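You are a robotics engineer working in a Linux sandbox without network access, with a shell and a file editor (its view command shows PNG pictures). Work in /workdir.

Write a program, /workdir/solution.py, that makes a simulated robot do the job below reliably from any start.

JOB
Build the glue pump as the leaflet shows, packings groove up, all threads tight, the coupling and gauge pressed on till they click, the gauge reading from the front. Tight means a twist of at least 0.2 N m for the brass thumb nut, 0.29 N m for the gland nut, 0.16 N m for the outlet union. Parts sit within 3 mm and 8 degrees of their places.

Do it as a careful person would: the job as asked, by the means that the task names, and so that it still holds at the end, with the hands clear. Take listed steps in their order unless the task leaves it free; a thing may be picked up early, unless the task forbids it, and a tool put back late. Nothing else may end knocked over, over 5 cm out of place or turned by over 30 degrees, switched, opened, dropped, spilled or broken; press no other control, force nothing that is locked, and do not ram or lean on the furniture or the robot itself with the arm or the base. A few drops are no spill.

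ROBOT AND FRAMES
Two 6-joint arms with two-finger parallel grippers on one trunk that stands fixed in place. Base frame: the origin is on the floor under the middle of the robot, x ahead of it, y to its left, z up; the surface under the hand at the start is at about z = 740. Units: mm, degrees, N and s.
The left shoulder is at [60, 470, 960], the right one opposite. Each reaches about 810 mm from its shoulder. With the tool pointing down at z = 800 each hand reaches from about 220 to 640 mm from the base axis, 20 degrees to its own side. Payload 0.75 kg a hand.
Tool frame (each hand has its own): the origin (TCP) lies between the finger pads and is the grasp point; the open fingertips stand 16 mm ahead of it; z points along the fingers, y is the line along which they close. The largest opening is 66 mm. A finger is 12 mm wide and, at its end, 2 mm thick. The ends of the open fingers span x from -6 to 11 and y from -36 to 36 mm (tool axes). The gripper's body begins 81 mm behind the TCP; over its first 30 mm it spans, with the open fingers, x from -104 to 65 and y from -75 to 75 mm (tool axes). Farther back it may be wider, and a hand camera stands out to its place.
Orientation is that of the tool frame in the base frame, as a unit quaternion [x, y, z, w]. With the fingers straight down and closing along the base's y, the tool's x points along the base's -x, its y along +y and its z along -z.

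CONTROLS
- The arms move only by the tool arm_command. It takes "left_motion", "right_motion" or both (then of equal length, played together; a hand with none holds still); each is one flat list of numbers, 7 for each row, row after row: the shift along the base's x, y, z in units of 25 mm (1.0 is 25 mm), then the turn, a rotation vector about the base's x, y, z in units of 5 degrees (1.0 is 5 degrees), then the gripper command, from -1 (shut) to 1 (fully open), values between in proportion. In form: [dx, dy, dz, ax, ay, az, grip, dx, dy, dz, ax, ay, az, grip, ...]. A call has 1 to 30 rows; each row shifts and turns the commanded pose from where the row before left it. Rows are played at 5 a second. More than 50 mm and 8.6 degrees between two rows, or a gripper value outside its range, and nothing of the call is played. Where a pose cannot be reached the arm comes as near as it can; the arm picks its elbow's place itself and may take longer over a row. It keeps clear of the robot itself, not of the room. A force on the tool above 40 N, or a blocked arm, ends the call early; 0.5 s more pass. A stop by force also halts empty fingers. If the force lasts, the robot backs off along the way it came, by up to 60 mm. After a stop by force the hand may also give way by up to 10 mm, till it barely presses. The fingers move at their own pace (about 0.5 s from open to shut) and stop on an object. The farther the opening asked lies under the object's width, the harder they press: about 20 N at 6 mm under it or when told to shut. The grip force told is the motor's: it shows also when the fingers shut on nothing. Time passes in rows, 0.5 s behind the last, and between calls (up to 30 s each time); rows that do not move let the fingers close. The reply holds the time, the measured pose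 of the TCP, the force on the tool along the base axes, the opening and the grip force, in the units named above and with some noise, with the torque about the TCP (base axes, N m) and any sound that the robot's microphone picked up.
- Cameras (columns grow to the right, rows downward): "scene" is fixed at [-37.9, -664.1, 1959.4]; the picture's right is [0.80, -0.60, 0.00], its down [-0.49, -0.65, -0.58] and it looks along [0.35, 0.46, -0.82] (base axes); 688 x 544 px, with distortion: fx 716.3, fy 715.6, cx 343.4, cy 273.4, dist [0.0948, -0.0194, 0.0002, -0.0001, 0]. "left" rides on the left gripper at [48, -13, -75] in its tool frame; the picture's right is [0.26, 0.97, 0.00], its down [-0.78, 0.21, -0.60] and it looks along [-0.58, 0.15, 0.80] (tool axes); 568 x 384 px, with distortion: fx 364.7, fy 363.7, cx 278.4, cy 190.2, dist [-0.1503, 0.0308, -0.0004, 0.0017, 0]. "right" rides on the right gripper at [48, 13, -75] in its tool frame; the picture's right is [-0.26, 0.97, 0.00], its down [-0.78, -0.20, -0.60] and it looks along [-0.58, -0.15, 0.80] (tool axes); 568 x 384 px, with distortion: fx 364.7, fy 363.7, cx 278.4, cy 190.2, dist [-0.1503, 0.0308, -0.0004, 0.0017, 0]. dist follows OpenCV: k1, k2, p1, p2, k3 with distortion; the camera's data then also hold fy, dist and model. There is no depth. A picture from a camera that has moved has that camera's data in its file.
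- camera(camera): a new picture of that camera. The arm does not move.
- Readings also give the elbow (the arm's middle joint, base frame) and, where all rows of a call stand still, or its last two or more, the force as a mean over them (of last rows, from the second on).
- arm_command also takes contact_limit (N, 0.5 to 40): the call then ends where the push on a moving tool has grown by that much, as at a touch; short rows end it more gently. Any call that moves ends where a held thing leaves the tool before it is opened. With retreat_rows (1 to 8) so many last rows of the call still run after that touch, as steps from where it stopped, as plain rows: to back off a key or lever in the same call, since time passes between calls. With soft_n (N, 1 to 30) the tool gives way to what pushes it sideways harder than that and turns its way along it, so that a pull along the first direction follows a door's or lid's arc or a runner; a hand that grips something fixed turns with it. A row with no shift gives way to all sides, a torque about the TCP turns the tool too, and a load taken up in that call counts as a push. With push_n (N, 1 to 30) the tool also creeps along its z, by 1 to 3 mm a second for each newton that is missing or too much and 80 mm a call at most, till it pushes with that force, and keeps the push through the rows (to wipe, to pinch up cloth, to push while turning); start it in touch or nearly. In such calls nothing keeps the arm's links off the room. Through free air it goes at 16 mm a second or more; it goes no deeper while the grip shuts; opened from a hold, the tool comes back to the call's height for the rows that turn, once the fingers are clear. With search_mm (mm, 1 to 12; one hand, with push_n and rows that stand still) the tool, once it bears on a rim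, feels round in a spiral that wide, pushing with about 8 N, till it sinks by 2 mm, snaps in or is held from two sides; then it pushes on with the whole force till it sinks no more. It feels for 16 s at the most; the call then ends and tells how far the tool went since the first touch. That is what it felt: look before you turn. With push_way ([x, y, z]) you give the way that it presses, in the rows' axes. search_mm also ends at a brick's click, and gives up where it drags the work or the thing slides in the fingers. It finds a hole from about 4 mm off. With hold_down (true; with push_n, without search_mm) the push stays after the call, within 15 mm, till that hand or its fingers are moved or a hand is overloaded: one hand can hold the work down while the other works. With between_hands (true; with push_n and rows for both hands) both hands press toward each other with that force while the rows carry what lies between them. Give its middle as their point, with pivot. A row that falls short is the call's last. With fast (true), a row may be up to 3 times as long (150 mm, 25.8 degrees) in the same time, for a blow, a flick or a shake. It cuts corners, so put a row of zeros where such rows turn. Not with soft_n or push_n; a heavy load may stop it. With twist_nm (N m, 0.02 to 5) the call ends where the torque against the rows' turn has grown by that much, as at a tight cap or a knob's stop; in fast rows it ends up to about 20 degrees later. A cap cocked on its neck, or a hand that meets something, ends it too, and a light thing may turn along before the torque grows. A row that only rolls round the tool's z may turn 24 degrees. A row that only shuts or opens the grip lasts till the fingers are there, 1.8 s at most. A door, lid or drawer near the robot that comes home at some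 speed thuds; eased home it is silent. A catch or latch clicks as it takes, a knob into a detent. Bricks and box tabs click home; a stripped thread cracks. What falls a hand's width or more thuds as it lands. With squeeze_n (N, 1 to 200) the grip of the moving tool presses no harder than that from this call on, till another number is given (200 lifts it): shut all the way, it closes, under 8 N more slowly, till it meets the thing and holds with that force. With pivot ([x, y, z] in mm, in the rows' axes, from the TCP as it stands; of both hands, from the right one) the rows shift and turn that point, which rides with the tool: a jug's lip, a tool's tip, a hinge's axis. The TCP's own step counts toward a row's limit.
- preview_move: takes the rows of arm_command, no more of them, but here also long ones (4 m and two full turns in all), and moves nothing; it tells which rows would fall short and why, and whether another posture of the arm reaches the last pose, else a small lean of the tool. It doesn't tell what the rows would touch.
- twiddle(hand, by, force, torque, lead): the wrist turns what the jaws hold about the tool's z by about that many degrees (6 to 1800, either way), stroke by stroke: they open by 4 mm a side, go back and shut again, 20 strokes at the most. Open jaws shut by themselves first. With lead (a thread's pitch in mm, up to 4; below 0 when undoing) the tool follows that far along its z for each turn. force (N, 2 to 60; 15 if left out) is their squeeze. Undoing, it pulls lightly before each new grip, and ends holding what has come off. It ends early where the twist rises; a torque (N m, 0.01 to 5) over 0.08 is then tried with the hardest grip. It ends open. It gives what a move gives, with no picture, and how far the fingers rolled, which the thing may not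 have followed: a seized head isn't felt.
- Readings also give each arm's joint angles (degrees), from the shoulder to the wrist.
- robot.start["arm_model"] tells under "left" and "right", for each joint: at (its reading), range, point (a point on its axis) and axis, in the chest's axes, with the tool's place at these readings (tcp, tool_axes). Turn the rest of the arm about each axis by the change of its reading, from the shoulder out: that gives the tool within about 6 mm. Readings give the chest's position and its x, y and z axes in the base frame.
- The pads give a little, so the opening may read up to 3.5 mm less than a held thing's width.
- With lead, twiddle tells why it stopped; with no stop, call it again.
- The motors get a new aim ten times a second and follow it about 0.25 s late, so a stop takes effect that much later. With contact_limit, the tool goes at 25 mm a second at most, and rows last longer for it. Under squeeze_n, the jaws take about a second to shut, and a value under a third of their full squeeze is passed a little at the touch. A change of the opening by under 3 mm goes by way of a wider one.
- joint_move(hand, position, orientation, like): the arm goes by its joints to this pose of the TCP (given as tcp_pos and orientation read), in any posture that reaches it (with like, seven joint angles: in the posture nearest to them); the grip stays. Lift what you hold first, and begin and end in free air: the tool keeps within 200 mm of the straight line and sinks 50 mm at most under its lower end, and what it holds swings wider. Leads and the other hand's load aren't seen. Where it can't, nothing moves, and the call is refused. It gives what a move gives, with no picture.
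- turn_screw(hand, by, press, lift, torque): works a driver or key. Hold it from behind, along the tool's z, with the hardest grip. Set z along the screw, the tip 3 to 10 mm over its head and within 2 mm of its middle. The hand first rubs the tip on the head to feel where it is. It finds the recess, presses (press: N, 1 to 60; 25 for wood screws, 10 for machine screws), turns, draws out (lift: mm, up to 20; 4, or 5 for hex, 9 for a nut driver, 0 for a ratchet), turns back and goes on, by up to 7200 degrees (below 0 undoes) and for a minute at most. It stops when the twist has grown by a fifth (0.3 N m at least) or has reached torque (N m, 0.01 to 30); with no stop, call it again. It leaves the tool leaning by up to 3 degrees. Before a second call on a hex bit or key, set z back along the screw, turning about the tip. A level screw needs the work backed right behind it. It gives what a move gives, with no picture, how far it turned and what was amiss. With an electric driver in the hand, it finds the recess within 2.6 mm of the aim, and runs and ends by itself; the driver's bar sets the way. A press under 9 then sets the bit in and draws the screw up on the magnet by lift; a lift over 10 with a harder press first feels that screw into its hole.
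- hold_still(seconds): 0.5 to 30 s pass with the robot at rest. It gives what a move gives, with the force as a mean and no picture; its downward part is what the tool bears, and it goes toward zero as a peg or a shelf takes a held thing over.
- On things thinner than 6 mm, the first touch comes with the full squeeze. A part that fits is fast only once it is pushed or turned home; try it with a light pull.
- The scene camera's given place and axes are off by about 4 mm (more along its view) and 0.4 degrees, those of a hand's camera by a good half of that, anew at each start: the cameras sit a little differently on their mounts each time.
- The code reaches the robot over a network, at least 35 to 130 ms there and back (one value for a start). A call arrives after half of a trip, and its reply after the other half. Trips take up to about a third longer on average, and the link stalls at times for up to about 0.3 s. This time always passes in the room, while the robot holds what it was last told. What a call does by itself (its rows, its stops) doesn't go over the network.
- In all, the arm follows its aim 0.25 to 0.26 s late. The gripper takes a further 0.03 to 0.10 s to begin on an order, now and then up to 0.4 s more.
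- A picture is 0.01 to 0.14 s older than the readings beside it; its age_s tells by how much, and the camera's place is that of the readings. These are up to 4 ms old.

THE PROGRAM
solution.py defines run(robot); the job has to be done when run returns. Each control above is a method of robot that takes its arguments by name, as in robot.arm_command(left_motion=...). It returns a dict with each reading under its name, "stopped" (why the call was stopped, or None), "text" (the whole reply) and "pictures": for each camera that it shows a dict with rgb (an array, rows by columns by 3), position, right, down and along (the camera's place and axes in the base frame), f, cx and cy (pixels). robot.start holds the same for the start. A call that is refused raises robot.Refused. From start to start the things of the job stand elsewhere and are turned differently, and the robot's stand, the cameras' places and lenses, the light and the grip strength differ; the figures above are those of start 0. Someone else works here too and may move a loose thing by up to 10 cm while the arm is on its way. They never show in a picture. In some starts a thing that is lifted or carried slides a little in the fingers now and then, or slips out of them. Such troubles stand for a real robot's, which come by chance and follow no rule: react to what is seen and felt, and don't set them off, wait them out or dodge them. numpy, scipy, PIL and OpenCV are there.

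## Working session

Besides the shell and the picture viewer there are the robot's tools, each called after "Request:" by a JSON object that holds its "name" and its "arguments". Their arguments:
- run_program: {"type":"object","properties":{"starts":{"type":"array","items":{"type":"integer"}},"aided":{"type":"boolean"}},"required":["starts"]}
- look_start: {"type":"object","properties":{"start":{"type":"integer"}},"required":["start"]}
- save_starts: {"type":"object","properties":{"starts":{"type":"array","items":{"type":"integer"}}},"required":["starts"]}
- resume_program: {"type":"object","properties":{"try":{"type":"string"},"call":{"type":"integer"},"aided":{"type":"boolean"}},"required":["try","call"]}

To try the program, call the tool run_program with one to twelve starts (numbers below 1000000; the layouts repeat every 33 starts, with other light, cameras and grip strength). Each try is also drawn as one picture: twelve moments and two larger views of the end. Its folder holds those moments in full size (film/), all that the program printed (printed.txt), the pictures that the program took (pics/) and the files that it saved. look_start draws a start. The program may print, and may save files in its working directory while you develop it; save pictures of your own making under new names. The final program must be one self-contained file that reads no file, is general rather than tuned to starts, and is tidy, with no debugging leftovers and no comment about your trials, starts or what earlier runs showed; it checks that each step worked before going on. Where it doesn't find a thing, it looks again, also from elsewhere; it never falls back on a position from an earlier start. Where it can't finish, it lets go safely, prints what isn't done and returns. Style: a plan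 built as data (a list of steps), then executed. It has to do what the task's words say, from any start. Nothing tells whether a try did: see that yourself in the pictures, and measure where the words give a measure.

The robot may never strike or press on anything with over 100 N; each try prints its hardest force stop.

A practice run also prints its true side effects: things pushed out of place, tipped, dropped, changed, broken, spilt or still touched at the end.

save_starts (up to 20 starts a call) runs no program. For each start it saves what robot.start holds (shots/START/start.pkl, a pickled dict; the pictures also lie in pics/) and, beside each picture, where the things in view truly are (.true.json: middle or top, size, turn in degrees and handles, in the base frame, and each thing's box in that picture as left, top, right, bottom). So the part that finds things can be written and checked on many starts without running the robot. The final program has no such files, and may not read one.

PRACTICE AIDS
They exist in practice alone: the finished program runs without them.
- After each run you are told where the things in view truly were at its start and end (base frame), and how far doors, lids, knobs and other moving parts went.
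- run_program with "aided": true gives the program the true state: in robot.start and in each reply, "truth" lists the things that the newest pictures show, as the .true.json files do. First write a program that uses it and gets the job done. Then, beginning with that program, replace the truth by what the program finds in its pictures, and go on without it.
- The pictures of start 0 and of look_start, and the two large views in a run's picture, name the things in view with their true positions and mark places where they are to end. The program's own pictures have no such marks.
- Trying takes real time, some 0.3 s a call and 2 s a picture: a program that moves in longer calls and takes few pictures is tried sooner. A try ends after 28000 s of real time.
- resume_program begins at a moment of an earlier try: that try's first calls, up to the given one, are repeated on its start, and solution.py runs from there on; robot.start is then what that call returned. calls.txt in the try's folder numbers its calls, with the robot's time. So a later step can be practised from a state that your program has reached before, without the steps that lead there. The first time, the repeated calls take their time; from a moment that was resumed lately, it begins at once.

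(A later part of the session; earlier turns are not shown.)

```bash
cd /workdir; cat src/b_shapes.py; cat src/c_sight.py
```

```text
from a_arm import *
from functools import lru_cache
from scipy.spatial import ConvexHull


# ------------------------------------------------------------------ the parts

class Kind:
    """A sort of part: turned outlines of (radius, height), listed outward over the top and on round.

    A corner with a third entry is too faint to look for. face: the height and the radii of the round top face.
    """

    def __init__(self, name, colour=None, face=None, profile=(), ball=0.0, pieces=(), lines=(), ground=None, period=0):
        self.name, self.colour, self.face, self.ball = name, colour, face, ball
        self.pieces, self.period = pieces, period
        self.ground = ground or face and ("table", face[2] + 8)
        if ball:
            profile = [(0.97 * ball * np.sin(a), ball * (1 + 0.97 * np.cos(a)), 0) for a in np.linspace(0, np.pi, 9)]
        self.cones, self.rings = np.zeros((0, 6)), np.zeros((0, 6))
        self.lines = np.array(lines, float).reshape(-1, 6)
        if len(profile):
            corners = np.array([corner[:2] for corner in profile], float)
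            following = np.roll(corners, -1, 0)
            out = (following - corners)[:, ::-1] * [-1, 1] / norm(following - corners, axis=1)[:, None]
            out += np.roll(out, 1, 0)
            sharp = [len(corner) == 2 and corner[0] > 0 for corner in profile]
            self.cones = np.c_[0 * corners, corners, following][corners[:, 0] + following[:, 0] > 0.01]
            self.rings = np.c_[0 * corners, corners, out / norm(out, axis=1)[:, None]][sharp]
        for piece, (x, y, z) in pieces:
            self.cones = np.vstack([self.cones, piece.cones + [x, y, 0, z, 0, z]])
            self.rings = np.vstack([self.rings, piece.rings + [x, y, 0, z, 0, 0]])
            self.lines = np.vstack([self.lines, piece.lines + [x, y, z] * 2])
        self.height = self.cones[:, 3].max()
        self.radius = (norm(self.cones[:, :2], axis=1) + self.cones[:, [2, 4]].max(1)).max()
        self.mark = np.array([0, 0, face[0] if face else self.height])

    def rests(self, steepest=180):
        """The ways in which it can lie on a table: (tilt, height of the middle of its underside)."""
        if self.ball or self.pieces or self is GASKET:
            return [(0, 0.0)]
        radii, heights = (np.linspace(self.cones[:, k], self.cones[:, k + 2], 21)[1::2] for k in (2, 3))
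        centre = np.array([0, np.average(heights, weights=radii ** 2 * (self.cones[:, 3] - self.cones[:, 5]))])
        corners = np.vstack([self.cones[:, 2:4], self.cones[:, 2:4] * [-1, 1]])
        hull, rests = ConvexHull(corners), []
        for ends, (out, up, offset) in zip(corners[hull.simplices], hull.equations):
            along = (ends - centre) @ [up, -out] / (-offset - up * centre[1])
            if out > -1e-6 and min(along) < -0.15 and max(along) > 0.15:
                rests.append((round(np.degrees(np.arccos(-up))), -offset))
        return sorted(rest for rest in rests if rest[0] <= steepest)

    @lru_cache(None)
    def columns(self):
        """Upright cylinders (x, y, radius, top) that together hold it."""
        tops = {}
        for x, y, r, z in self.cones[:, :4]:
            tops[x, y, r] = max(z, tops.get((x, y, r), 0))
        if self.ground and self.ground[0] == "green":
            tops.update({(x, y, 27): PLATE for x in np.linspace(-100, 100, 7) for y in (-27, 11, 49)})
        if self is CASTING:
            tops.update({(0.65 * x, 0.65 * y, 10): 19 for x, y, _ in CORNERS})
        return np.array([(x, y, r, z) for (x, y, r), z in tops.items()
                         if not any(key[:2] == (x, y) and key[2] > r and top >= z for key, top in tops.items())])

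    def blocks(self, starts, ways):
        """Which of these rays, in the part's own frame, hit it."""
        cx, cy, r0, z0, r1, z1 = self.cones.T
        (x, y, z), (dx, dy, dz) = starts.T[:, :, None], ways.T[:, :, None]
        x, y, flat = x - cx, y - cy, z0 == z1
        slope = (r1 - r0) / np.where(flat, 1, z1 - z0)
        r, dr = r0 + slope * (z - z0), slope * dz
        a, b, c = dx * dx + dy * dy - dr * dr + 1e-12, x * dx + y * dy - r * dr, x * x + y * y - r * r
        root = np.sqrt(np.maximum(b * b - a * c, 0))
        t = (z0 - z) / (dz + 1e-12)
        r = np.hypot(x + t * dx, y + t * dy)
        hit = flat & (t > 0) & ((r - r0) * (r - r1) <= 0)
        for t in (-b - root) / a, (-b + root) / a:
            hit |= ~flat & (root > 0) & (t > 0) & ((z + t * dz - z0) * (z + t * dz - z1) <= 0)
        return hit.any(1)

    def outline(self, eye, step):
        """Points and tangents of the edges that show from eye, in the part's own frame."""
        edges = []
        for x, y, r, z, out, up in self.rings:
            count = max(10, int(2 * np.pi * r / step))
            angles = (np.arange(count) + 0.5) * 2 * np.pi / count
            radial = np.c_[np.cos(angles), np.sin(angles), 0 * angles]
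            edges.append(np.c_[radial * r + [x, y, z], cross(UP, radial), radial * out + up * UP])
        lines = [(line[:3], line[3:], UP) for line in self.lines]
        for x, y, r, top, r1, bottom in self.cones:
            away = eye[:2] - [x, y]
            if r == r1 and top - bottom > 4 and norm(away) > 1.3 * r:
                for side in -1, 1:
                    radial = spin(heading(away) + side * np.degrees(np.arccos(r / norm(away))))[:, 0]
                    lines.append((radial * r + [x, y, bottom], radial * r + [x, y, top], radial))
        for start, end, out in lines:
            count = max(1, int(norm(end - start) / step / 2))
            points = start + (np.arange(count)[:, None] + 0.5) / count * (end - start)
            edges.append(np.c_[points, np.tile(np.r_[(end - start) / norm(end - start), out], (count, 1))])
        if self.ball:
            # A polished ball shows its rim and, more clearly, the mirrored horizon.
            toward = (eye - self.ball * UP) / norm(eye - self.ball * UP)
            angles = np.linspace(0, 2 * np.pi, max(20, int(5 * self.ball / step)), endpoint=False)
            level = np.c_[np.cos(angles), np.sin(angles), 0 * angles]
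            for out in toward + level, cross(toward, level[::2]):
                out /= norm(out, axis=1)[:, None]
                along = np.roll(out, 1, 0) - np.roll(out, -1, 0)
                edges.append(np.c_[self.ball * (UP + out), along / norm(along, axis=1)[:, None], out])
        points, tangents, out = np.split(np.vstack(edges), 3, axis=1)
        shows = ~self.blocks(points + 0.12 * out, eye - points)
        return points[shows], tangents[shows]


class Body:
    """A part at a place: base is the middle of its underside."""

    def __init__(self, kind, base, axes=np.eye(3)):
        self.kind, self.base, self.axes = kind, np.array(base, float), axes
        self.support = self.shown = self.evidence = 0.0
        self.unrest = 0  # the largest tilt that a knock or a fall may have given it

    def point(self, *local):
        return self.base + self.axes @ np.array(local, float)

    def mark(self):
        return self.point(*self.kind.mark)

    def middle(self):
        return self.point(0, 0, self.kind.height / 2)

    def heading(self):
        return heading(self.axes[:, 1]) - 90

    def tilt(self):
        return np.degrees(np.arccos(np.clip(self.axes[2, 2], -1, 1)))

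    def blocks(self, points, eye):
        return self.kind.blocks((points - self.base) @ self.axes, (eye - points) @ self.axes)

    def columns(self):
        """Upright cylinders (x, y, radius, top) that together hold it."""
        kind, (upright, aside) = self.kind, (abs(self.axes[2, 2]), norm(self.axes[:2, 2]))
        if self.tilt() > 25:
            top = self.middle()[2] + upright * kind.height / 2 + aside * kind.radius
            return np.array([[*self.middle()[:2], np.hypot(aside * kind.height / 2, kind.radius), top]])
        columns = kind.columns()
        return np.insert(self.base + columns[:, [0, 1, 3]] @ self.axes.T, 2, columns[:, 2], axis=1)


def resting(kind, rest, bearing, spot):
    """The part lying in one of its ways, its middle over a spot of the ground, its top toward bearing."""
    axes = spin(bearing) @ turn([0, rest[0], 0])
    return Body(kind, spot + rest[1] * UP - axes[:, 2] * [1, 1, 0] * kind.height / 2, axes)


def polygon(corners):
    return [(*a, *b) for a, b in zip(corners, corners[1:] + corners[:1])]


PACKING = [(6.4, 0), (6.4, 8), (8.4, 8), (9.7, 5, 0), (11.1, 8), (13, 8), (13, 0)]
SEAT = Kind("valve seat", "white", (16, 8.8, 15), [(5.8, 0), (5.8, 13), (8.8, 16), (15, 16), (15, 0)])
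LARGE_BALL = Kind("large ball", "bright", (13, 0, 6.8), ball=9.5)
SMALL_BALL = Kind("small ball", "bright", (9.6, 0, 5), ball=7)
CAGE = Kind("ball cage", "brass", (34, 0, 17.6), [(0, 34), (17.2, 34), (18.5, 32.7), (18.5, 0), (15.4, 0), (15.4, 31, 0), (0, 31)])
CYLINDER = Kind("cylinder", "steel", (76, 19.4, 22),
                [(19.4, 0, 0), (19.4, 76), (22, 76), (22, 62.3), (27, 62.3), (27, 59, 0), (23.6, 59, 0), (23.6, 0)])
GASKET = Kind("gasket", "orange", (8, 22.6, 27.4), [(22.6, 0), (22.6, 8), (27.4, 8), (27.4, 0)])
PISTON = Kind("piston", "white", (16, 0, 19), [(0, 101), (4, 101), (6, 98), (6, 16), (19, 16), (19, 0), (0, 0)])
NUT = Kind("thumb nut", "brass", (15, 4.3, 13.2),
           [(4.3, 0), (4.3, 15), (13.2, 15), (13.5, 5.5), (8.5, 5), (8.5, 0)])
RING = Kind("support ring", "brass", (8, 6.6, 13), [(6.3, 0), (6.3, 7), (7.5, 8), (13, 8), (13, 0)])
BLUE = Kind("blue packing", "blue", (8, 6.4, 13), PACKING)
WHITE = Kind("white packing", "white", (8, 6.4, 13), PACKING)
GLAND = Kind("gland nut", "brass", (22, 6.7, 22.7), [(6.7, 16, 0), (6.7, 22), (22.8, 22), (22.8, 0), (18.5, 0), (18.5, 16, 0)])
COUPLING = Kind("coupling", "red", (24.5, 0, 10), [(0, 24.5), (10, 24.5), (10, 21.3), (7.5, 21.3, 0), (7.5, 17.4, 0), (11, 17.4),
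                                                   (11, 0), (6.5, 0), (6.5, 11, 0), (0, 11)])
UNION = Kind("outlet union", "steel", (29, 0, 15), [(0, 45), (4, 45), (4, 31), (15, 29), (15, 0), (11.5, 0), (11.5, 25, 0), (0, 25)])
GAUGE = Kind("gauge", "white", (30, 20, 22.3), [(0, 30), (20, 30), (22.3, 29.5), (22.3, 27.5, 0), (22, 27.4, 0), (22, 14.3), (19.5, 12.3),
                                                (11.5, 12.3), (11.5, 0), (5.5, 0), (4.3, 1.5), (4.3, 12, 0), (0, 12)], period=360)
BOX = Kind("stuffing box", "steel", (43, 14, 18), [(13.5, 14, 0), (13.5, 41.5), (15, 43), (18, 43), (18, 19, 0), (28.5, 19), (28.5, 0)])
EAR = Kind("ear", "green", (17.3, 4.8, 12.5), [(4.8, 6, 0), (4.8, 17.3), (12.5, 17.3), (12.5, 6)])
POCKET = Kind("pocket", "steel", (26, 15.5, 19), [(5.8, 20), (15.5, 20.1, 0), (15.5, 26), (19, 26), (19, 20)])
STUD = Kind("stud", "steel", (121, 0, 3.5), [(0, 121), (2.9, 121), (4, 119.5, 0), (4, 97, 0), (6.5, 97), (6.5, 20), (0, 20)])
BOSS = Kind("outlet boss", "steel", (34, 4.3, 11), [(4.3, 20, 0), (4.3, 32), (6.5, 34), (11, 34), (11, 20)])
NIPPLE = Kind("gauge nipple", "brass", (38, 0, 2.6), [(0, 38), (2.6, 38), (4, 36, 0), (4, 27.5), (7.7, 27.4, 0), (7.7, 20, 0), (0, 20)],
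              lines=polygon([spin(angle) @ [9, 0, 27.5] for angle in range(30, 360, 60)]))
NEEDLE = 225
CORNERS = [spin(angle)[:, 0] * 58 for angle in (90, 210, 330)]
BOSS_AT, NIPPLE_AT, PLATE = (98, 10, 0), (-96.5, 10, 0), 20
CASTING = Kind("top casting", "steel", BOX.face, pieces=[(BOX, (0, 0, 0))] + [(EAR, at) for at in CORNERS], ground=("table", 48), period=120)
PLATE_EDGES = polygon([(-122, -49, 18), (122, -49, 18), (122, 71, 18), (-122, 71, 18)])


def pump_of(pieces):
    return Kind("pump foot", "steel", POCKET.face, pieces=pieces, lines=PLATE_EDGES, ground=("green", 28))


FOOT = pump_of([(POCKET, (0, 0, 0)), (BOSS, BOSS_AT), (NIPPLE, NIPPLE_AT)] + [(STUD, at) for at in CORNERS])
LOOSE = {SEAT: 1, LARGE_BALL: 1, CAGE: 1, CYLINDER: 1, GASKET: 1, PISTON: 1, CASTING: 1, NUT: 3, RING: 1,
         BLUE: 2, WHITE: 1, GLAND: 1, COUPLING: 1, SMALL_BALL: 1, UNION: 1, GAUGE: 1}
from b_shapes import *
import copy
from scipy import fft, special


# ------------------------------------------------------------------ the pictures

FINGER = np.array([(16, -0.3, 9.2, 0, 2), (-25, -17, 19, 3.5, 18), (-36, -21, 27, 4.5, 23),
                   (-48, -26, 30, 6, 26), (-58, -23, 24, 7, 26.5)])


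def sample(picture, pixels):
    grid = pixels.reshape(-1, pixels.shape[-2], 2).astype(np.float32)
    found = cv2.remap(picture, grid, None, cv2.INTER_LINEAR, borderMode=cv2.BORDER_REPLICATE)
    return found.reshape(pixels.shape[:-1] + picture.shape[2:])


def edge_field(picture):
    """Each pixel's edge direction as a doubled angle, of length near 1 on a clear edge."""
    dx, dy = (cv2.Sobel(picture, -1, a, 1 - a, scale=1 / 8) for a in (1, 0))
    xx, yy, xy = (cv2.transform(a * b, np.ones((1, 3))) for a, b in ((dx, dx), (dy, dy), (dx, dy)))
    return np.dstack([xx - yy, 2 * xy]) / (xx + yy + 50)[..., None]


class View:
    """One picture of a hand's camera, and where that camera truly was."""

    def __init__(self, arm, picture):
        self.arm, self.opening, self.rgb = arm, arm.opening, picture["rgb"]
        self.focus = np.array([picture["f"], picture.get("fy", picture["f"])])
        self.middle, self.lens = np.array([picture["cx"], picture["cy"]]), np.array(picture["dist"], float)
        hand = camera_axes(picture) @ arm.mount[1].T
        self.joints = arm.inverse(picture["position"] - hand @ arm.mount[0], hand, arm.joints)
        self.place()
        self.free = self.beside_fingers()

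    @property
    @lru_cache(2)
    def picture(self):
        return cv2.GaussianBlur(self.rgb.astype(np.float32), (0, 0), 0.7)

    @property
    @lru_cache(2)
    def field(self):
        return cv2.GaussianBlur(edge_field(self.picture), (0, 0), 1)

    def place(self):
        errors, mount = self.arm.errors, self.arm.mount
        self.at, self.hand, self.jacobian = self.arm.truly(self.joints)
        self.eye = self.at + self.hand @ (mount[0] + errors[6:9])
        self.axes = self.hand @ turn(errors[9:12]) @ mount[1]

    def imagined(self, joints, opening):
        """What this camera would take in from another posture."""
        view = copy.copy(self)
        view.joints, view.opening = joints, opening
        view.place()
        if opening != self.opening:
            view.free = view.beside_fingers()
        return view

    def pixels(self, points):
        local = (points - self.eye) @ self.axes
        x, y = (np.clip(local[..., k] / np.maximum(local[..., 2], 1), -1.5, 1.5) for k in (0, 1))
        (k1, k2, p1, p2, k3), r = self.lens, x * x + y * y
        gain = 1 + r * (k1 + r * (k2 + r * k3)) + 2 * (p1 * y + p2 * x)
        return np.stack([x * gain + p2 * r, y * gain + p1 * r], -1) * self.focus + self.middle

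    def beside_fingers(self):
        free = np.zeros(self.rgb.shape[:2], np.uint8)
        free[1:-1, 1:-1] = 1
        for side in -1, 1:
            for pair in zip(FINGER, FINGER[1:]):
                corners = np.array([(x, side * (self.opening / 2 + y), row[0])
                                    for row in pair for x in row[1:3] for y in row[3:]])
                hull = cv2.convexHull(self.pixels(self.at + corners @ self.hand.T).astype(np.int32))
                cv2.fillConvexPoly(free, hull, 0)
        return cv2.erode(free, cv2.getStructuringElement(cv2.MORPH_ELLIPSE, (11, 11)))

    def shows(self, pixels):
        return sample(self.free, pixels) > 0

    def edges(self, body, others=(), spacing=3.0, near=None):
        """The body's visible edge points, their pixels, the normals there, and the visible share."""
        step = spacing * norm(body.mark() - self.eye) / self.focus[0]
        points, tangents = body.kind.outline((self.eye - body.base) @ body.axes, step)
        points, tangents = body.base + points @ body.axes.T, tangents @ body.axes.T
        if near:
            close = norm(points - near[0], axis=1) < near[1]
            points, tangents = points[close], tangents[close]
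        if not len(points):
            return points, points[:, :2], points[:, :2], 0.0
        pixels = self.pixels(points)
        along = self.pixels(points + 0.1 * tangents) - pixels
        normals = along[:, ::-1] * [-1, 1] / (norm(along, axis=1)[:, None] + 1e-9)
        keep = self.shows(pixels)
        for other in others:
            keep[keep] = ~other.blocks(points[keep] + 0.004 * (self.eye - points[keep]), self.eye)
        return points[keep], pixels[keep], normals[keep], keep.mean()

    def search(self, body, others, reach, near=None):
        """The shift of the body, across the line of sight, that lays its edges on the picture's."""
        _, pixels, normals, _ = self.edges(body, others, 4.0, near)
        if len(pixels) < 8:
            return 0.0, np.zeros(3)
        depth = max((body.mark() - self.eye) @ self.axes[:, 2], 50)
        reach = int(reach * self.focus[0] / depth) + 2
        steps = np.arange(-reach, reach + 1, 1 + reach // 16)
        shifts = np.stack(np.meshgrid(steps, steps), -1).reshape(-1, 2)
        doubled = np.c_[normals[:, 0] ** 2 - normals[:, 1] ** 2, 2 * normals.prod(1)]
        scores = (sample(self.field, pixels + shifts[:, None]) * doubled).sum(2).mean(1)
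        best = np.argmax(scores - 0.03 * (norm(shifts, axis=1) / reach) ** 2)
        level = np.eye(3)[:2]
        rates = self.pixels(body.mark() + level) - self.pixels(body.mark())
        return scores[best], np.linalg.lstsq(rates.T, shifts[best], rcond=None)[0] @ level

    def nearest_edges(self, pixels, normals, width):
        """How far along each normal the picture's edge lies, and how clear it is."""
        offsets = np.arange(-width - 1.5, width + 1.51, 0.5)
        across, along = pixels[:, None] + offsets[:, None] * normals[:, None], normals[:, None, ::-1] * [1, -1]
        profile = sum(sample(self.picture, across + k * along) for k in (-1, 0, 1)) / 3
        slope, offsets = norm(profile[:, 2:] - profile[:, :-2], axis=2), offsets[2:-2]
        before, here, after = slope[:, :-2], slope[:, 1:-1], slope[:, 2:]
        merit = (here >= before) * (here > after) * np.sqrt(here) * np.exp(-(offsets / width) ** 2)
        best = np.arange(len(merit)), merit.argmax(1)
        before, here, after, found = before[best], here[best], after[best], merit[best] > 0
        miss = offsets[best[1]] + found * 0.25 * (before - after) / np.minimum(before - 2 * here + after, -1e-6)
        return miss, found * here ** 2 / (here ** 2 + 64)

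    def fit(self, guess, others=(), reach=0.0, doubt=(5, 5, 0.01, 0.01, 0.01, 3), frame=np.eye(3), near=None):
        """The pose near guess that the picture shows. doubt: mm along and degrees about frame's axes."""
        body = Body(guess.kind, guess.base, guess.axes)
        if reach:
            body.base += self.search(body, others, reach, near)[1]
        prior, moved = np.diag(np.r_[doubt[:3], np.radians(doubt[3:])] ** -2.0), np.zeros(6)
        for width in 3.5, 2.5, 2.0, 1.5, 1.5:
            points, pixels, normals, body.shown = self.edges(body, others, near=near)
            if len(points) < 12:
                body.support = body.evidence = 0.0
                return body
            miss, clear = self.nearest_edges(pixels, normals, width)
            rates = np.stack([((self.pixels(points + 0.01 * way) - pixels) * normals).sum(1) for way in np.eye(3)], 1)
            mark = body.mark()
            rates = 100 * np.c_[rates @ frame, cross(points - mark, rates) @ frame]
            step = np.zeros(6)
            for _ in range(3):
                weights = clear / (1 + ((miss - rates @ step) / (0.4 * width)) ** 2) / 4
                step = np.linalg.solve((rates.T * weights) @ rates + prior, (rates.T * weights) @ miss - prior @ moved)
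            moved += step
            rotation = turn(np.degrees(frame @ step[3:]))
            body.axes, body.base = rotation @ body.axes, mark + frame @ step[:3] + rotation @ (body.base - mark)
            body.support = np.mean(clear * np.exp(-(miss - rates @ step) ** 2))
            body.evidence = (body.support - 0.3) * len(points)
        return body

    def lying_at(self, kind, spot, others, reach, rests):
        """The part in that of its resting poses, its middle on the line of sight to spot, which the picture bears out best."""
        guesses = []
        for rest in rests:
            rise = resting(kind, rest, 0, spot).middle()[2] - spot[2]
            under = spot + (self.eye - spot) * [1, 1, 0] * rise / (self.eye - spot)[2]
            turned = []
            for bearing in range(0, kind.period if kind.pieces else 360 if rest[0] % 180 else 1, 12):
                body = resting(kind, rest, bearing, under)
                score, shift = self.search(body, others, reach)
                body.base += shift
                turned.append((score, body))
            guesses += sorted(turned, key=lambda guess: -guess[0])[:4]
        return max((self.fit(body, others, doubt=(5, 5, 0.5, 1, 1, 8)) for _, body in guesses), key=lambda fit: fit.evidence)

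    def table_colour(self):
        """The table is the bluest large surface in a picture."""
        colours = cv2.blur(self.rgb, (5, 5))[::4, ::4][self.free[::4, ::4] > 0]
        colours = colours[colours[:, 1] > 55]
        if len(colours) < 100:
            return np.array([130, 150, 165])
        blueness = tint_of(colours) @ [-1, 1] - abs(tint_of(colours).sum(1) + 0.07) / 2
        return np.median(colours[abs(blueness - np.percentile(blueness, 85)) < 0.05], 0)

    def has_colour(self, body):
        """Whether a small part shows its colour; the larger ones are known well enough by their edges."""
        kind = body.kind
        if kind.ball or kind.height > 25:
            return True
        points = np.array([(r0 + r1) / 2 * CIRCLE + (z0 + z1) / 2 * UP for _, _, r0, z0, r1, z1 in kind.cones])
        pixels = self.pixels(body.base + points @ body.axes.T)
        like, shown = likeness(sample(self.picture, pixels), self.table_colour())[kind.colour], self.shows(pixels)
        return like[shown].sum() > 0.55 * shown.sum()

    def turned_to_fit(self, body):
        """How well each heading, in steps of one degree, lays the body's edges on the picture's."""
        points, tangents = body.kind.outline(UP * 1e4, 4.0)
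        spins = np.array([spin(angle).T for angle in range(360)])
        pixels = self.pixels(body.base + points @ spins)
        x, y = np.moveaxis(self.pixels(body.base + (points + 0.1 * tangents) @ spins) - pixels, -1, 0)
        field = sample(cv2.GaussianBlur(self.field, (0, 0), 1.1), pixels)
        agreement = (field[..., 0] * (y * y - x * x) - field[..., 1] * 2 * x * y) / (x * x + y * y + 1e-9)
        return ((agreement - 0.1) * self.shows(pixels)).mean(1)

    def needle(self, gauge):
        """How red the dial is along each heading, in steps of one degree."""
        spokes = np.array([spin(angle)[:, 0] for angle in range(360)])[:, None] * np.arange(6, 15, 0.5)[:, None]
        pixels = self.pixels(gauge.mark() + spokes)
        red = tint_of(sample(self.picture, pixels))[..., 0]
        return ndimage.gaussian_filter1d(((red - np.median(red)) * self.shows(pixels)).mean(1), 2, mode="wrap")

    def candidates(self, kinds):
        """Places on the table where a round top face of these kinds seems to lie."""
        height, size = self.eye[2] - TABLE, 600
        scale, nadir = height / 300, self.eye[:2]
        ahead = self.axes[:2, 2] / max(-self.axes[2, 2], 0.5)
        corner = nadir + ahead * height * 0.8 - size / 2 * scale
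        grid = np.dstack([*np.meshgrid(np.arange(size), np.arange(size), indexing="ij")]) * scale + corner
        pixels = self.pixels(np.dstack([grid, np.full((size, size), TABLE)]))
        flat, free = sample(self.picture, pixels), self.shows(pixels)
        kx, ky = np.meshgrid(fft.fftfreq(size), fft.rfftfreq(size), indexing="ij")
        k, angle = (2 * np.pi * np.hypot(kx, ky) + 1e-6).astype(np.float32), np.arctan2(ky, kx).astype(np.float32)
        field, soft = edge_field(flat) * free[..., None], np.exp(-0.3 * k * k)
        edges = soft * (fft.rfft2(field[..., 1]) * np.sin(2 * angle) - fft.rfft2(field[..., 0]) * np.cos(2 * angle))
        tints = {name: soft * fft.rfft2(like * free) for name, like in likeness(flat, self.table_colour()).items()}
        for kind in kinds:
            z, inner, outer = kind.face
            grow = height / (height - z)
            radii = [r * grow / scale * k for r in (inner, outer) if r]
            rings = fft.irfft2(edges * sum(special.j0(x) - 2 * special.j1(x) / x for x in radii)) / len(radii)
            tint = fft.irfft2(tints[kind.colour] * special.j0((inner + outer) / 2 * grow / scale * k))
            around = fft.irfft2(tints[kind.ground[0]] * special.j0(kind.ground[1] * grow / scale * k))
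            score = rings * (0.15 + 0.85 * tint) * np.clip(around / (0.85 if kind.ball else 0.6) + 0.1, 0, 1)
            peaks = np.argwhere((score == cv2.dilate(score, np.ones((15, 15)))) & (score > 0.22))
            for peak in sorted(peaks, key=lambda at: -score[tuple(at)])[:LOOSE.get(kind, 1) + 3]:
                yield score[tuple(peak)], Body(kind, [*nadir + (grid[tuple(peak)] - nadir) / grow, TABLE])


def tint_of(rgb):
    """Redness and blueness against green, which do not change with the brightness."""
    logs = np.log(np.asarray(rgb, np.float32) + 8)
    return logs[..., [0, 2]] - logs[..., 1:2]


def likeness(rgb, table):
    """How much each pixel looks like each of the materials."""
    red, blue = np.moveaxis(tint_of(rgb) - tint_of(table), -1, 0)
    light = rgb[..., 1] / np.float32(table[1])
    glare = np.clip((rgb.min(-1) - 205) / 30, 0, 1)

    def within(value, low, high, soft=0.06):
        return np.clip(np.minimum(value - low, high - value) / soft + 0.5, 0, 1)

    return {"table": within(red, -0.13, 0.08, 0.04) * within(blue, -0.07, 0.1, 0.04) * within(light, 0.5, 9),
            "black": within(light, -1, 0.55) * within(blue, -0.15, 0.2),
            "bright": within(light / (cv2.medianBlur(rgb[..., 1].astype(np.uint8), 31) + 1.0) * table[1], 1.08, 9, 0.15)
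            * within(blue, -0.3, 0.1),
            "steel": within(red, -0.2, 0.24) * within(blue, -0.2, 0.15),
            "white": np.maximum(within(red - blue, 0.09, 0.42) * within(blue, -0.24, 0.03), glare),
            "brass": np.maximum(within(red, 0.1, 0.55) * within(blue, -1.4, -0.2), 0.7 * glare),
            "orange": within(red, 0.5, 1.3) * within(blue, -1.5, -0.33),
            "red": within(red, 0.6, 3) * within(blue, -0.75, 0.3),
            "blue": within(red, -2, -0.25) * within(blue, 0.15, 1),
            "green": within(red, -0.8, -0.04) * within(blue, -0.6, -0.16)}
```

```bash
cd /workdir; cat src/d_world.py; cat dev/lab.py dev/x.py dev/n.sh dev/s.sh dev/ov.py
```

```text
from c_sight import *
from scipy.optimize import linear_sum_assignment


# ------------------------------------------------------------------ the table

AT_TIPS = 48


class Sighting:
    """Where one picture showed a part, kept in the camera's frame so that calibration can move it."""

    def __init__(self, view, body, merit, landmark=None):
        self.view, self.kind, self.merit, self.landmark = view, body.kind, merit, landmark
        self.local = (body.mark() - view.eye) @ view.axes

    def ray(self):
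        return self.view.axes @ self.local

    def place(self):
        ray = self.ray()
        return self.view.eye + ray * (TABLE + self.kind.mark[2] - self.view.eye[2]) / ray[2] - self.kind.mark


def calibrate(arms, sightings, tolerance):
    """Fits the arms' joint and camera errors, and the landmarks' places, to the sightings."""
    landmarks = list({id(s.landmark): s.landmark for s in sightings}.values())
    prior = np.tile(np.array([0.6, 0.6, 0.6, 2, 2, 2, 1.5, 1.5, 1.5, 0.3, 0.3, 0.3, 5, 1.5, 1.5]), 2) ** -2
    for _ in range(3):
        normal = np.diag(np.r_[prior, np.full(2 * len(landmarks), 1e-4)])
        pull = np.r_[-prior * np.concatenate([arm.errors for arm in arms]), np.zeros(2 * len(landmarks))]
        for sighting in sightings:
            view, ray = sighting.view, sighting.ray()
            depth, lever = norm(ray), view.eye + ray - view.at
            sight = np.outer(ray, ray) / depth ** 2
            whiten = (np.eye(3) - sight) / (0.1 + depth / 1200) + sight / (depth * (0.01 + depth / 1500 / sighting.kind.face[2]))
            miss = whiten @ (sighting.landmark.mark() - view.eye - ray)
            rates, first, own = np.zeros((3, len(pull))), 15 * arms.index(view.arm), 30 + 2 * landmarks.index(sighting.landmark)
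            rates[:, first:first + 15] = np.c_[np.radians(view.jacobian[:3] + cross(view.jacobian[3:].T, lever).T),
                                               view.hand, np.radians(cross(view.hand.T, ray).T), np.eye(3)]
            rates[:, own:own + 2] = -np.eye(3)[:, :2]
            rates, weight = whiten @ rates, 1 / (1 + miss @ miss / tolerance ** 2)
            normal += weight * rates.T @ rates
            pull += weight * rates.T @ miss
            sighting.miss = miss
        step = np.linalg.solve(normal, pull)
        for arm, change in zip(arms, step[:30].reshape(2, 15)):
            arm.errors += change
        for landmark, change in zip(landmarks, step[30:].reshape(-1, 2)):
            landmark.base[:2] += change
        for view in {s.view for s in sightings}:
            view.place()
    return normal


def gather(sightings, radius):
    """Gives the sightings of one part a common landmark; returns those seen more than once."""
    kept, left = [], [(s, s.place()) for s in sightings]
    while left:
        groups = [[(s, p) for s, p in left if s.kind is seed.kind and norm(p - at) < radius] for seed, at in left]
        group = max(groups, key=lambda members: sum(s.merit for s, _ in members))
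        if len(group) < 2:
            break
        landmark = Body(group[0][0].kind, np.median([p for _, p in group], 0))
        for sighting, _ in group:
            sighting.landmark = landmark
            kept.append(sighting)
        left = [(s, p) for s, p in left if not any(s is member for member, _ in group)]
    return kept


def sightings_in(view, kinds):
    """All that looks like one of these kinds of part, the likeliest first."""
    found = []
    for score, guess in view.candidates(kinds):
        core = guess.kind.pieces[0][0] if guess.kind.pieces else guess.kind
        body = view.fit(Body(core, guess.base), reach=2, doubt=(5, 5, 4, 1, 1, 1))
        if score * body.support > 0.1:
            found.append(Sighting(view, Body(guess.kind, body.base, body.axes), score * body.support))
    found.sort(key=lambda s: -s.merit * (0.3 if s.kind.ball else 1))
    kept = []
    for sighting in found:
        ray = sighting.ray() / norm(sighting.ray())
        rivals = [other for other in kept if norm(cross(ray, other.ray())) < 0.8 * other.kind.face[2] + 5]
        if all(other.kind.ball or (sighting.merit > 0.7 * other.merit and not sighting.kind.ball) for other in rivals):
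            kept.append(sighting)
    return kept


def name_parts(sightings, kinds):
    """One place for each of the kinds listed, so that the sightings agree best with them."""
    spots = []
    for sighting in sorted(sightings, key=lambda s: -s.merit):
        near = [spot for spot in spots if norm(spot[0].place() - sighting.place()) < 12]
        near[0].append(sighting) if near else spots.append([sighting])
    merits = np.array([[sum(s.merit for s in spot if s.kind is kind) for kind in kinds] for spot in spots])
    parts = []
    for row, column in zip(*linear_sum_assignment(np.sqrt(merits.reshape(-1, len(kinds))), maximize=True)):
        if merits[row, column] > 0.17:
            own = [s for s in spots[row] if s.kind is kinds[column]]
            parts.append(Body(kinds[column], np.average([s.place() for s in own], 0, [s.merit ** 3 for s in own])))
    return parts


class World:
    """What is known of the table: the parts, the wall, the leaflet and the arms' errors."""

    CELL = 5.0
    GRID = np.dstack([*np.mgrid[150:900:CELL, -650:850:CELL], np.full((150, 300), TABLE)])

    def __init__(self, arms):
        self.arms, self.parts, self.pump = arms, [], None
        self.bare = np.zeros(self.GRID.shape[:2], bool)

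    def take_stock(self, views, sightings):
        """Calibrates the arms on the survey's pictures and lists their parts; tells whether all were found."""
        clear = [s for s in sightings if s.merit > 0.25 and not s.kind.ball]
        for radius, tolerance in (30, 15), (20, 6), (10, 3), (5, 2):
            calibrate(self.arms, gather(clear, radius), tolerance)
        kinds = [FOOT] + [kind for kind, count in LOOSE.items() for _ in range(count)]
        tall = [part for part in name_parts(sightings, kinds) if part.kind.height > 40]
        for part in tall:
            self.find_heading(part, views)
        sightings = [s for s in sightings if not s.kind.ball or not any(
            part.blocks(s.place() + s.kind.mark + np.eye(3) * 2, s.view.eye).any() for part in tall)]
        self.parts = name_parts(sightings, kinds)
        for part in self.parts:
            self.find_heading(part, views)
        anchors = []
        for part in self.parts:
            for kind, at in part.kind.pieces or [(part.kind, (0, 0, 0))]:
                landmark = Body(kind, part.point(*at), part.axes) if part.kind.pieces else part
                anchors += self.anchors(views, landmark, [other for other in self.parts if other is not part])
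        calibrate(self.arms, anchors, 2)
        for part in self.parts:
            if part.kind.pieces:
                self.refit(part, views)
        self.map_table(views)
        self.pump = next((part for part in self.parts if part.kind is FOOT), None)
        if self.pump:
            shown, edgy = sum(self.ground_in(view).astype(int) for view in views)
            self.marked = ndimage.binary_dilation(edgy > 0.35 * shown)
        return len(self.parts) == len(kinds)

    @staticmethod
    def anchors(views, landmark, others):
        """The close, clear sightings of a landmark."""
        mark = landmark.mark()
        others = [other for other in others if norm(other.base - landmark.base) < other.kind.radius + other.kind.height + 30]
        for view in views:
            if not landmark.kind.ball and norm(mark - view.eye) < 480 and view.shows(view.pixels(mark[None]))[0]:
                body = view.fit(landmark, others, doubt=(2, 2, 3, 0.2, 0.2, 1))
                if body.support > 0.45 and body.shown > 0.7:
                    yield Sighting(view, body, body.support, landmark)

    @staticmethod
    def find_heading(part, views):
        near = [view for view in views if norm(part.mark() - view.eye) < 480] or views
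        if part.kind is GAUGE:
            part.axes = spin(np.argmax(sum(view.needle(part) for view in near)) - NEEDLE)
        elif part.kind.pieces:
            part.axes = spin(np.argmax(sum(view.turned_to_fit(part) for view in near)))

    @staticmethod
    def refit(part, views):
        fits = [view.fit(part, reach=2) for view in views if norm(part.mark() - view.eye) < 480]
        best = max(fits + [part], key=lambda fit: fit.support * fit.shown)
        part.base, part.axes = best.base, best.axes

    def map_table(self, views):
        """Finds the bare table, and from it the wall at its end and the leaflet."""
        x, y = self.GRID[..., 0], self.GRID[..., 1]
        surely = (x > 380) & (y > -400) & (y < 580) & ((x < 570) | (abs(y - 50) > 280))
        for view in views:
            pixels = view.pixels(self.GRID)
            seen = view.shows(pixels) & (norm(self.GRID - view.eye, axis=2) < 520)
            colours = sample(cv2.blur(view.rgb, (3, 3)), pixels)
            table = seen & (likeness(colours, view.table_colour())["table"] > 0.5) & (colours.min(2) < 235)
            if (seen & surely).sum() > 500 and table[seen & surely].mean() > 0.4:
                self.bare |= ndimage.binary_opening(table, iterations=2)
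        ends = (y[0] > 560) & (self.bare[(x[:, 0] > 350) & (x[:, 0] < 750)].mean(0) < 0.25)
        self.wall = y[0][ends].min(initial=850) - self.CELL
        taken = ~self.bare
        for *at, radius, _ in pillars_of(self.parts):
            taken &= norm(self.GRID[..., :2] - at, axis=2) > radius + 12
        leaflet = ndimage.binary_opening(taken & (x > 530) & (y > -300) & (y < 400), iterations=5)
        leaflet = leaflet.astype(np.uint8)
        if leaflet.any():
            cv2.fillConvexPoly(leaflet, cv2.convexHull(cv2.findNonZero(leaflet)), 1)
        self.from_leaflet = (ndimage.distance_transform_edt(1 - leaflet) - ndimage.distance_transform_edt(leaflet)) * self.CELL
        self.from_clutter = (ndimage.distance_transform_edt(~ndimage.binary_opening(taken, iterations=2)) - 0.5) * self.CELL

    def distances(self, field, points):
        return ndimage.map_coordinates(field, ((points[:, :2] - self.GRID[0, 0, :2]) / self.CELL).T, order=1, mode="nearest")

    def room(self, points):
        """How far these points keep from the wall and the leaflet, which leans back."""
        leaflet = self.distances(self.from_leaflet, points) + np.minimum((points[:, 2] - TABLE) / 5, 15)
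        return min((self.wall - points[:, 1]).min(), leaflet.min())

    def crowding(self, points, pillars):
        """A penalty for these points of a hand coming near the pillars, other clutter, the wall or the leaflet."""
        height = points[:, 2] - TABLE
        gaps = [np.maximum(self.distances(self.from_clutter, points), height - 13).min() + 4, height[AT_TIPS:].min() + 4]
        aside, over = gaps_between(points, pillars, 8, 6)
        gaps.append(np.maximum(aside, 1.5 * over).min(initial=99))
        return max(8 - min(gaps), 0) ** 2 * 1.5 + max(35 - self.room(points), 0) ** 2 / 10

    def ground(self, points):
        """The spots of the table, or of the pump's foot, under these points."""
        on_plate = (abs((points - self.pump.base) @ self.pump.axes[:, :2] - [0, 11]) < [115, 53]).all(-1)
        return points * [1, 1, 0] + np.multiply.outer(TABLE + PLATE * on_plate, UP)

    def ground_in(self, view):
        """The cells of the ground that the view shows clear of the known parts, and those of them that show an edge."""
        clear, cells = view.free.copy(), self.ground(self.GRID)
        for part in self.parts:
            for x, y, radius, top in part.columns():
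                if part is not self.pump or top > TABLE + PLATE + 1:
                    rims = [[x, y, z] + (radius + 3) * CIRCLE for z in (self.ground(np.array([x, y, 0]))[2], top + 2)]
                    cv2.fillConvexPoly(clear, cv2.convexHull(view.pixels(np.vstack(rims)).astype(np.int32)), 0)
        pixels = view.pixels(cells)
        shown = (sample(cv2.erode(clear, np.ones((9, 9))), pixels) > 0) & (norm(cells - view.eye, axis=2) < 520)
        return np.array([shown, shown & (sample(cv2.dilate(norm(view.field, axis=2), np.ones((5, 5))), pixels) > 0.4)])

    def strays(self, view):
        """Spots of the ground on which the view shows something new."""
        found = self.ground_in(view)[1] & ~self.marked & (self.from_clutter > 6)
        labels = ndimage.label(ndimage.binary_dilation(found, iterations=2))[0] * found
        sizes = np.bincount(labels[found], minlength=1)
        return [self.ground(self.GRID[labels == label].mean(0)) for label in np.argsort(-sizes)[:5] if sizes[label] > 3]

    def free_spots(self, part, wanted, *ways):
        """A few places on the bare table, with the wanted room round them, well within the reach of the arms."""
        spots = self.GRID[::4, ::4].reshape(-1, 3)
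        room = np.minimum(self.distances(self.from_clutter, spots), spots[:, 0] - 230)
        for *at, radius, top in pillars_of(self.parts):
            room = np.minimum(room, norm(spots[:, :2] - at, axis=1) - radius - min(top - TABLE, 90) / 3)
        room -= part.kind.radius
        costs = np.maximum(wanted - room, 0) ** 2 / 5 + 1e4 * (room < 12) + norm(spots - part.base, axis=1) / 50
        for arm, lean in ways:
            reach = norm((spots - arm.shoulder)[:, :2], axis=1) - WRIST * np.sin(np.radians(abs(lean)))
            costs += np.maximum(reach - 500, 0) ** 2 / 150
        for _ in range(3):
            spot = spots[costs.argmin()]
            if costs.min() < 1e4:
                yield spot
            costs += 1e4 * (norm(spots - spot, axis=1) < 60)


def pillars_of(bodies):
    return np.vstack([np.zeros((0, 4))] + [body.columns() for body in bodies])


def gaps_between(points, pillars, wide, high):
    """How far beside and above each pillar each point lies, for those that may come that near."""
    points = points[points[:, 2] < pillars[:, 3].max(initial=0) + high]
    reach = pillars[:, 2:3] + wide
    near = (pillars[:, :2] + reach > points[:, :2].min(0, initial=1e4)) & (pillars[:, :2] - reach < points[:, :2].max(0, initial=-1e4))
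    x, y, radius, top = pillars[near.all(1)].T[:, :, None]
    return np.hypot(points[:, 0] - x, points[:, 1] - y) - radius, points[:, 2] - top


@lru_cache(None)
def hand_points(opening):
    """Points over the hand's surface, in the tool's frame; the first AT_TIPS of them lie on the fingertips."""
    stations = np.array([[np.interp(-z, -FINGER[:, 0], column) for column in FINGER.T] for z in np.arange(16, -78, -6)])
    points = [(x, side * (opening / 2 + y), z) for z, x0, x1, *ys in stations for x in np.linspace(x0, x1, 4)
              for y in ys for side in (-1, 1)]
    for x0, x1, half, z0, z1 in ((-20, 20, 76, -100, -80), (42, 66, 25, -93, -72), (-112, -20, 32, -140, -79),
                                 (-35, 35, 35, -220, -100)):
        points += [(x, y, z) for x in np.linspace(x0, x1, 7) for y in np.linspace(-half, half, 9) for z in (z0, z1)]
    return np.array(points)
"""development harness: notes, overlays, checkpoints"""
import sys,pickle,time,builtins,os; sys.path[:0]=['/workdir/dev','/workdir/src']
import numpy as np,cv2
np.set_printoptions(suppress=True,precision=1,linewidth=200,floatmode='fixed')
LOG=[]; N=[0]
class Rec:
    def __init__(s,robot): s._r=robot; s.start=robot.start; s.Refused=robot.Refused; s.n=0; s.last=None; s.log=[]
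    def __getattr__(s,n):
        if n.startswith('__'): raise AttributeError(n)
        f=getattr(s._r,n)
        def g(**kw):
            r=f(**kw); s.n+=1; s.last=r
            if 'truth' in r: s.truth=r['truth']
            t=r['text']; extra=[l for l in t.split('\n') if not any(l.startswith(k) for k in('clock','left_','right_','chest'))]
            with open('replies.txt','a') as o: o.write(f"{s.n} {n} {({k:v for k,v in kw.items() if 'motion' not in k})} t={r.get('clock')} {' | '.join(extra) if n!='camera' else ''}\n")
            return r
        return g
ROBOT=[None]
def fmt(v): return f'{v:.2f}' if isinstance(v,(float,np.floating)) else str(v)
def lab_truth(robot,goal):
    return ' '.join(f"{t['name'].split()[-1]}({t['centre'][0]:.0f},{t['centre'][1]:.0f},{t['centre'][2]-740:.0f} t{t['tilt']} y{t['yaw']:.0f})" for t in getattr(robot,'truth',[]) if NAMES.get(t['name'])==goal.kind.name and np.linalg.norm(np.array(t['centre'][:2])-goal.base[:2])<25)
NAMES={'pump foot':'pump foot','ceramic valve seat':'valve seat','large steel ball':'large ball','brass ball cage':'ball cage','pump cylinder':'cylinder','orange gasket':'gasket','pump piston':'piston','top casting':'top casting','support ring':'support ring','blue packing':'blue packing','white packing':'white packing','small steel ball':'small ball','brass thumb nut':'thumb nut','gland nut':'gland nut','red rod coupling':'coupling','outlet union':'outlet union','pressure gauge':'gauge'}
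builtins.lab_truth=lab_truth
def lab_where(job,at):
    a=job.active; return dict(d=a.rates(job.load.held.base)[0]-at,F=np.array(a.reply[a.name+'_contact_force']),op=a.opening)
builtins.lab_where=lab_where
builtins.lab_fits=lambda fits,step:' '.join(f"{f.support:.2f}@{f.base[2]-740-step.at[2]:.0f}" for f in fits)
def note(tag,view=None,*bodies,**kw):
    if 'state' in kw:
        job=kw['state']; k=len(job.world.pump.kind.pieces)-6
        with open(f'cp_{k}.pkl','wb') as f: P(f).dump((ROBOT[0].n,job))
        kw=dict(step=k,clock=job.active.reply['clock'] if job.active else 0)
    s=f"{ROBOT[0].n if ROBOT[0] else ''} {tag} "+' '.join(f'[{b.kind.name} {b.base} s{b.support:.2f} v{b.shown:.2f}]' for b in bodies)+' '+' '.join(f'{k}={fmt(v)}' for k,v in kw.items())
    if view is not None:
        N[0]+=1; s+=f' #{N[0]}'; sc=1.5; W=np.array([567,383]); im=cv2.resize(np.ascontiguousarray(view.rgb[::-1,::-1,::-1]),None,fx=sc,fy=sc,interpolation=cv2.INTER_CUBIC)
        for b in bodies:
            for p in view.edges(b,[o for o in bodies if o is not b],5)[1]: cv2.circle(im,tuple(((W-p+.5)*sc*16-8).astype(int).tolist()),12,(255,0,255),-1,cv2.LINE_AA,4)
        os.makedirs('ov',exist_ok=True); cv2.putText(im,f'{N[0]} {tag}',(5,20),0,.7,(0,255,255),2); cv2.imwrite(f'ov/{N[0]:03d}.jpg',im)
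        r=view.arm.robot; view.arm.robot=None
        pickle.dump((tag,view,[(b.kind.name,b.base,b.axes) for b in bodies]),open(f'ov/{N[0]:03d}.pkl','wb')); view.arm.robot=r
    with open('notes.txt','a') as o: o.write(s+'\n')
builtins.note=note
import b_shapes
KINDS={k.name:k for k in vars(b_shapes).values() if isinstance(k,b_shapes.Kind)}
class P(pickle.Pickler):
    def persistent_id(s,o):
        if isinstance(o,Rec): return 'robot'
        if isinstance(o,b_shapes.Kind) and KINDS.get(o.name) is o: return o.name
        if isinstance(o,np.ndarray) and o.shape[:2]==(384,568): return 'none'
class U(pickle.Unpickler):
    def persistent_load(s,i): return ROBOT[0] if i=='robot' else None if i=='none' else KINDS[i]
def save(name,state):
    with open(f'cp_{name}.pkl','wb') as f: P(f).dump((ROBOT[0].n,state))
    note('checkpoint '+str(name))
def restore(path):
    n,state=U(open(path,'rb')).load()
    if ROBOT[0]: ROBOT[0].n=n
    return state
def begin(robot): ROBOT[0]=Rec(robot); return ROBOT[0]
import a_arm
_follow=a_arm.Arm.go
def follow(self,path,*a,**kw):
    q0=self.joints.copy(); a0=self.aim.copy(); r=_follow(self,path,*a,**kw)
    with open('follow.txt','a') as o: o.write(f"{ROBOT[0].n if ROBOT[0] else 0} {self.name[0]} n{len(path)} "+' '.join(k+'='+','.join(f'{x:.2f}' for x in v) for k,v in dict(want=path[-1]-q0,daim=self.aim-a0,got=self.joints-q0,lead=self.aim-self.joints,sag=self.sag,fr=self.friction,q=self.joints).items())+'\n')
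    return r
a_arm.Arm.go=follow
import lab; from f_job import *
import f_job
def load(path):
    H=lab.restore(path)
    for v in H.views.values():
        v.rgb=np.zeros((384,568,3),np.uint8); v.free=v.beside_fingers()
    return H
def go_on(job,upto=99):
    left=PLAN[len(job.world.pump.kind.pieces)-6:upto]
    try:
        while left:
            job.carry_out(left[0]); del left[0]; note("DONE",state=job)
    except (Trouble,Impasse) as t: print("Not done",t)
    job.withdraw()
#!/bin/bash
# notes of a run: n.sh RUN_start from to [width]
d=/workdir/runs/$1; sed 's/np.float64//g; s/np.int64//g; s/  */ /g; s/(the readings are from after the stop)//; s/; the commanded pose is now the measured one//' $d/notes.txt | awk -v a=${2:-0} -v b=${3:-99999} '$1>=a && $1<=b' | cut -c1-${4:-200}
#!/bin/bash
# s.sh RUN "kind" stepno [lines] [width]
bash /workdir/dev/n.sh $1 0 99999 330 | awk -v k="$2" -v n=$3 'n>1 && $0 ~ "DONE step="(n-1)" "{f=1;next} n==1{f=1} f{print} $0 ~ "DONE step="n" "{exit}' | grep -v "trim tries=[0-2]\|pump \[pump" | sed 's/\[pump[a-z ]* \[[^]]*\] \(s[0-9.]*\)[^]]*\]/P\1/; s/\[[a-z][a-z ]* \[[^]]*\] \(s[0-9.]*\) \(v[0-9.]*\)\]/\1 \2/; s/cost=((\([0-9]*\)[^,]*,/c\1/; s/all=.*truth//; s/least=.*//' | cut -c1-${5:-125} | head -${4:-30}
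import sys,glob,cv2; sys.path[:0]=['/workdir/dev']
from sheet import sheet
d=glob.glob(f'/workdir/runs/{sys.argv[1]}*')[0]; fs=[f'{d}/ov/{i:03d}.jpg' for i in eval(sys.argv[2])]
ims=[i for i in map(cv2.imread,fs) if i is not None]; c=int(sys.argv[3]); sheet(ims,c,'/workdir/tmp/a.jpg',float(sys.argv[4]) if len(sys.argv)>4 else min(1,1700/c/852))
```

```bash
cd /workdir; ls runs | tail -15; ls runs/033_start2 | head -30; bash dev/s.sh 033_start2 x 1 45 170
```

```text
030_start8
031_start8
032_start8
033_start0
033_start12
033_start13
033_start18
033_start19
033_start2
033_start24
033_start27
033_start28
033_start3
033_start5
033_start8
calls.txt
film
film.png
follow.txt
notes.txt
ov
pics
printed.txt
replies.txt
solution.py
45 survey views=20 found=20 wall=740.00
45 plan kind=valve seat arm=left lean=0 cost=32.70 relay=None
47 pick s0.75 v1.00 moved=[-0.5 0.1 -0.0] yaw=-0.00 tilt=0.00 truth=seat(485,421,8 t0 y154) #1
51 descend tries=2 owed=-1.07 miss=[-1.1 0.3 -0.8]
52 grip opening=28.20 force=33.00 miss=[-1.1 0.3 -0.8]
55 held s0.70 v0.79 moved=[-0.5 -0.6 0.4] tilt=[-0.1 -1.2 -0.0] #2
55 aim Ps0.73 s0.00 v0.00 moved=[-0.3 0.4 0.7] yaw=0.00 #3
57 descend tries=1 owed=-2.15 miss=[-2.6 2.9 -1.5]
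58 hover d=[ 0.6 -0.2 2.0] F=[-0.9 2.1 2.4] op=27.90
59 sunk d=[ 0.1 0.2 -0.2] F=[-12.7 11.3 7.2] op=27.90
61 wiggled d=[-0.4 -0.4 -0.5] F=[-4.6 3.4 10.4] op=27.90
63 wiggled d=[-0.3 -0.4 -0.7] F=[ 8.3 -5.4 13.8] op=27.90
65 wiggled d=[-1.0 0.0 -1.0] F=[-1.5 2.2 11.3] op=27.90
65 TROUBLE why=it did not go on
69 held s0.69 v0.79 moved=[-0.1 0.0 0.1] tilt=[-0.1 -0.0 -0.0] #4
69 aim Ps0.72 s0.00 v0.00 moved=[-0.6 0.3 0.7] yaw=0.00 #5
71 descend tries=1 owed=-0.49 miss=[-1.2 1.8 0.1]
76 trim tries=5 miss=[-0.1 -0.4]
76 hover d=[0.4 0.1 1.3] F=[-1.1 1.9 3.1] op=27.90
77 sunk d=[ 0.2 0.2 -0.6] F=[-8.5 8.1 8.2] op=27.90
79 wiggled d=[-0.6 0.5 -1.1] F=[-3.0 2.6 8.6] op=27.90
81 wiggled d=[-0.9 1.0 -1.4] F=[-6.2 6.1 8.0] op=27.90
83 wiggled d=[-0.9 1.1 -1.7] F=[ 3.3 -1.5 8.7] op=27.90
83 TROUBLE why=it did not go on
87 held s0.70 v0.79 moved=[-0.0 0.0 0.0] tilt=[-0.1 -0.0 -0.0] #6
87 aim Ps0.73 s0.00 v0.00 moved=[-0.5 0.3 0.8] yaw=0.00 #7
90 descend tries=2 owed=-0.97 miss=[-0.8 1.5 -1.0]
98 trim tries=7 miss=[ 0.8 -1.5]
98 hover d=[0.9 0.0 0.4] F=[ 0.4 -0.5 3.3] op=27.90
99 sunk d=[ 0.7 -0.2 -0.9] F=[-0.3 1.8 8.4] op=27.90
101 wiggled d=[ 0.2 -0.5 -1.2] F=[-5.8 5.8 9.4] op=27.90
103 wiggled d=[ 0.1 -0.1 -1.5] F=[ 3.0 -1.8 8.9] op=27.90
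105 wiggled d=[-1.0 0.5 -2.0] F=[10.7 -8.3 10.1] op=27.90
105 TROUBLE why=it did not go on
110 descend tries=2 owed=-0.03 miss=[-1.7 0.5 -1.1]
112 plan kind=valve seat arm=left lean=0 cost=38.94 relay=None
115 pick s0.76 v1.00 moved=[-2.2 1.2 -0.0] yaw=24.00 tilt=0.00 truth=seat(367,469,8 t0 y177) #8
120 descend tries=2 owed=0.65 miss=[-0.4 -0.1 -0.0]
121 grip opening=28.60 force=32.90 miss=[-0.4 -0.1 -0.0]
125 held s0.74 v0.81 moved=[-0.4 -0.6 0.3] tilt=[-0.0 -1.4 0.0] #9
125 aim Ps0.67 s0.00 v0.00 moved=[-0.4 -0.4 0.8] yaw=-0.00 #10
128 descend tries=2 owed=-0.49 miss=[-0.1 1.2 -0.8]
136 trim tries=7 miss=[ 0.2 -1.2]
136 hover d=[1.1 1.2 1.3] F=[-4.4 5.1 4.0] op=28.20
137 sunk d=[ 1.6 0.3 -0.8] F=[-1.8 2.1 8.3] op=28.20
```

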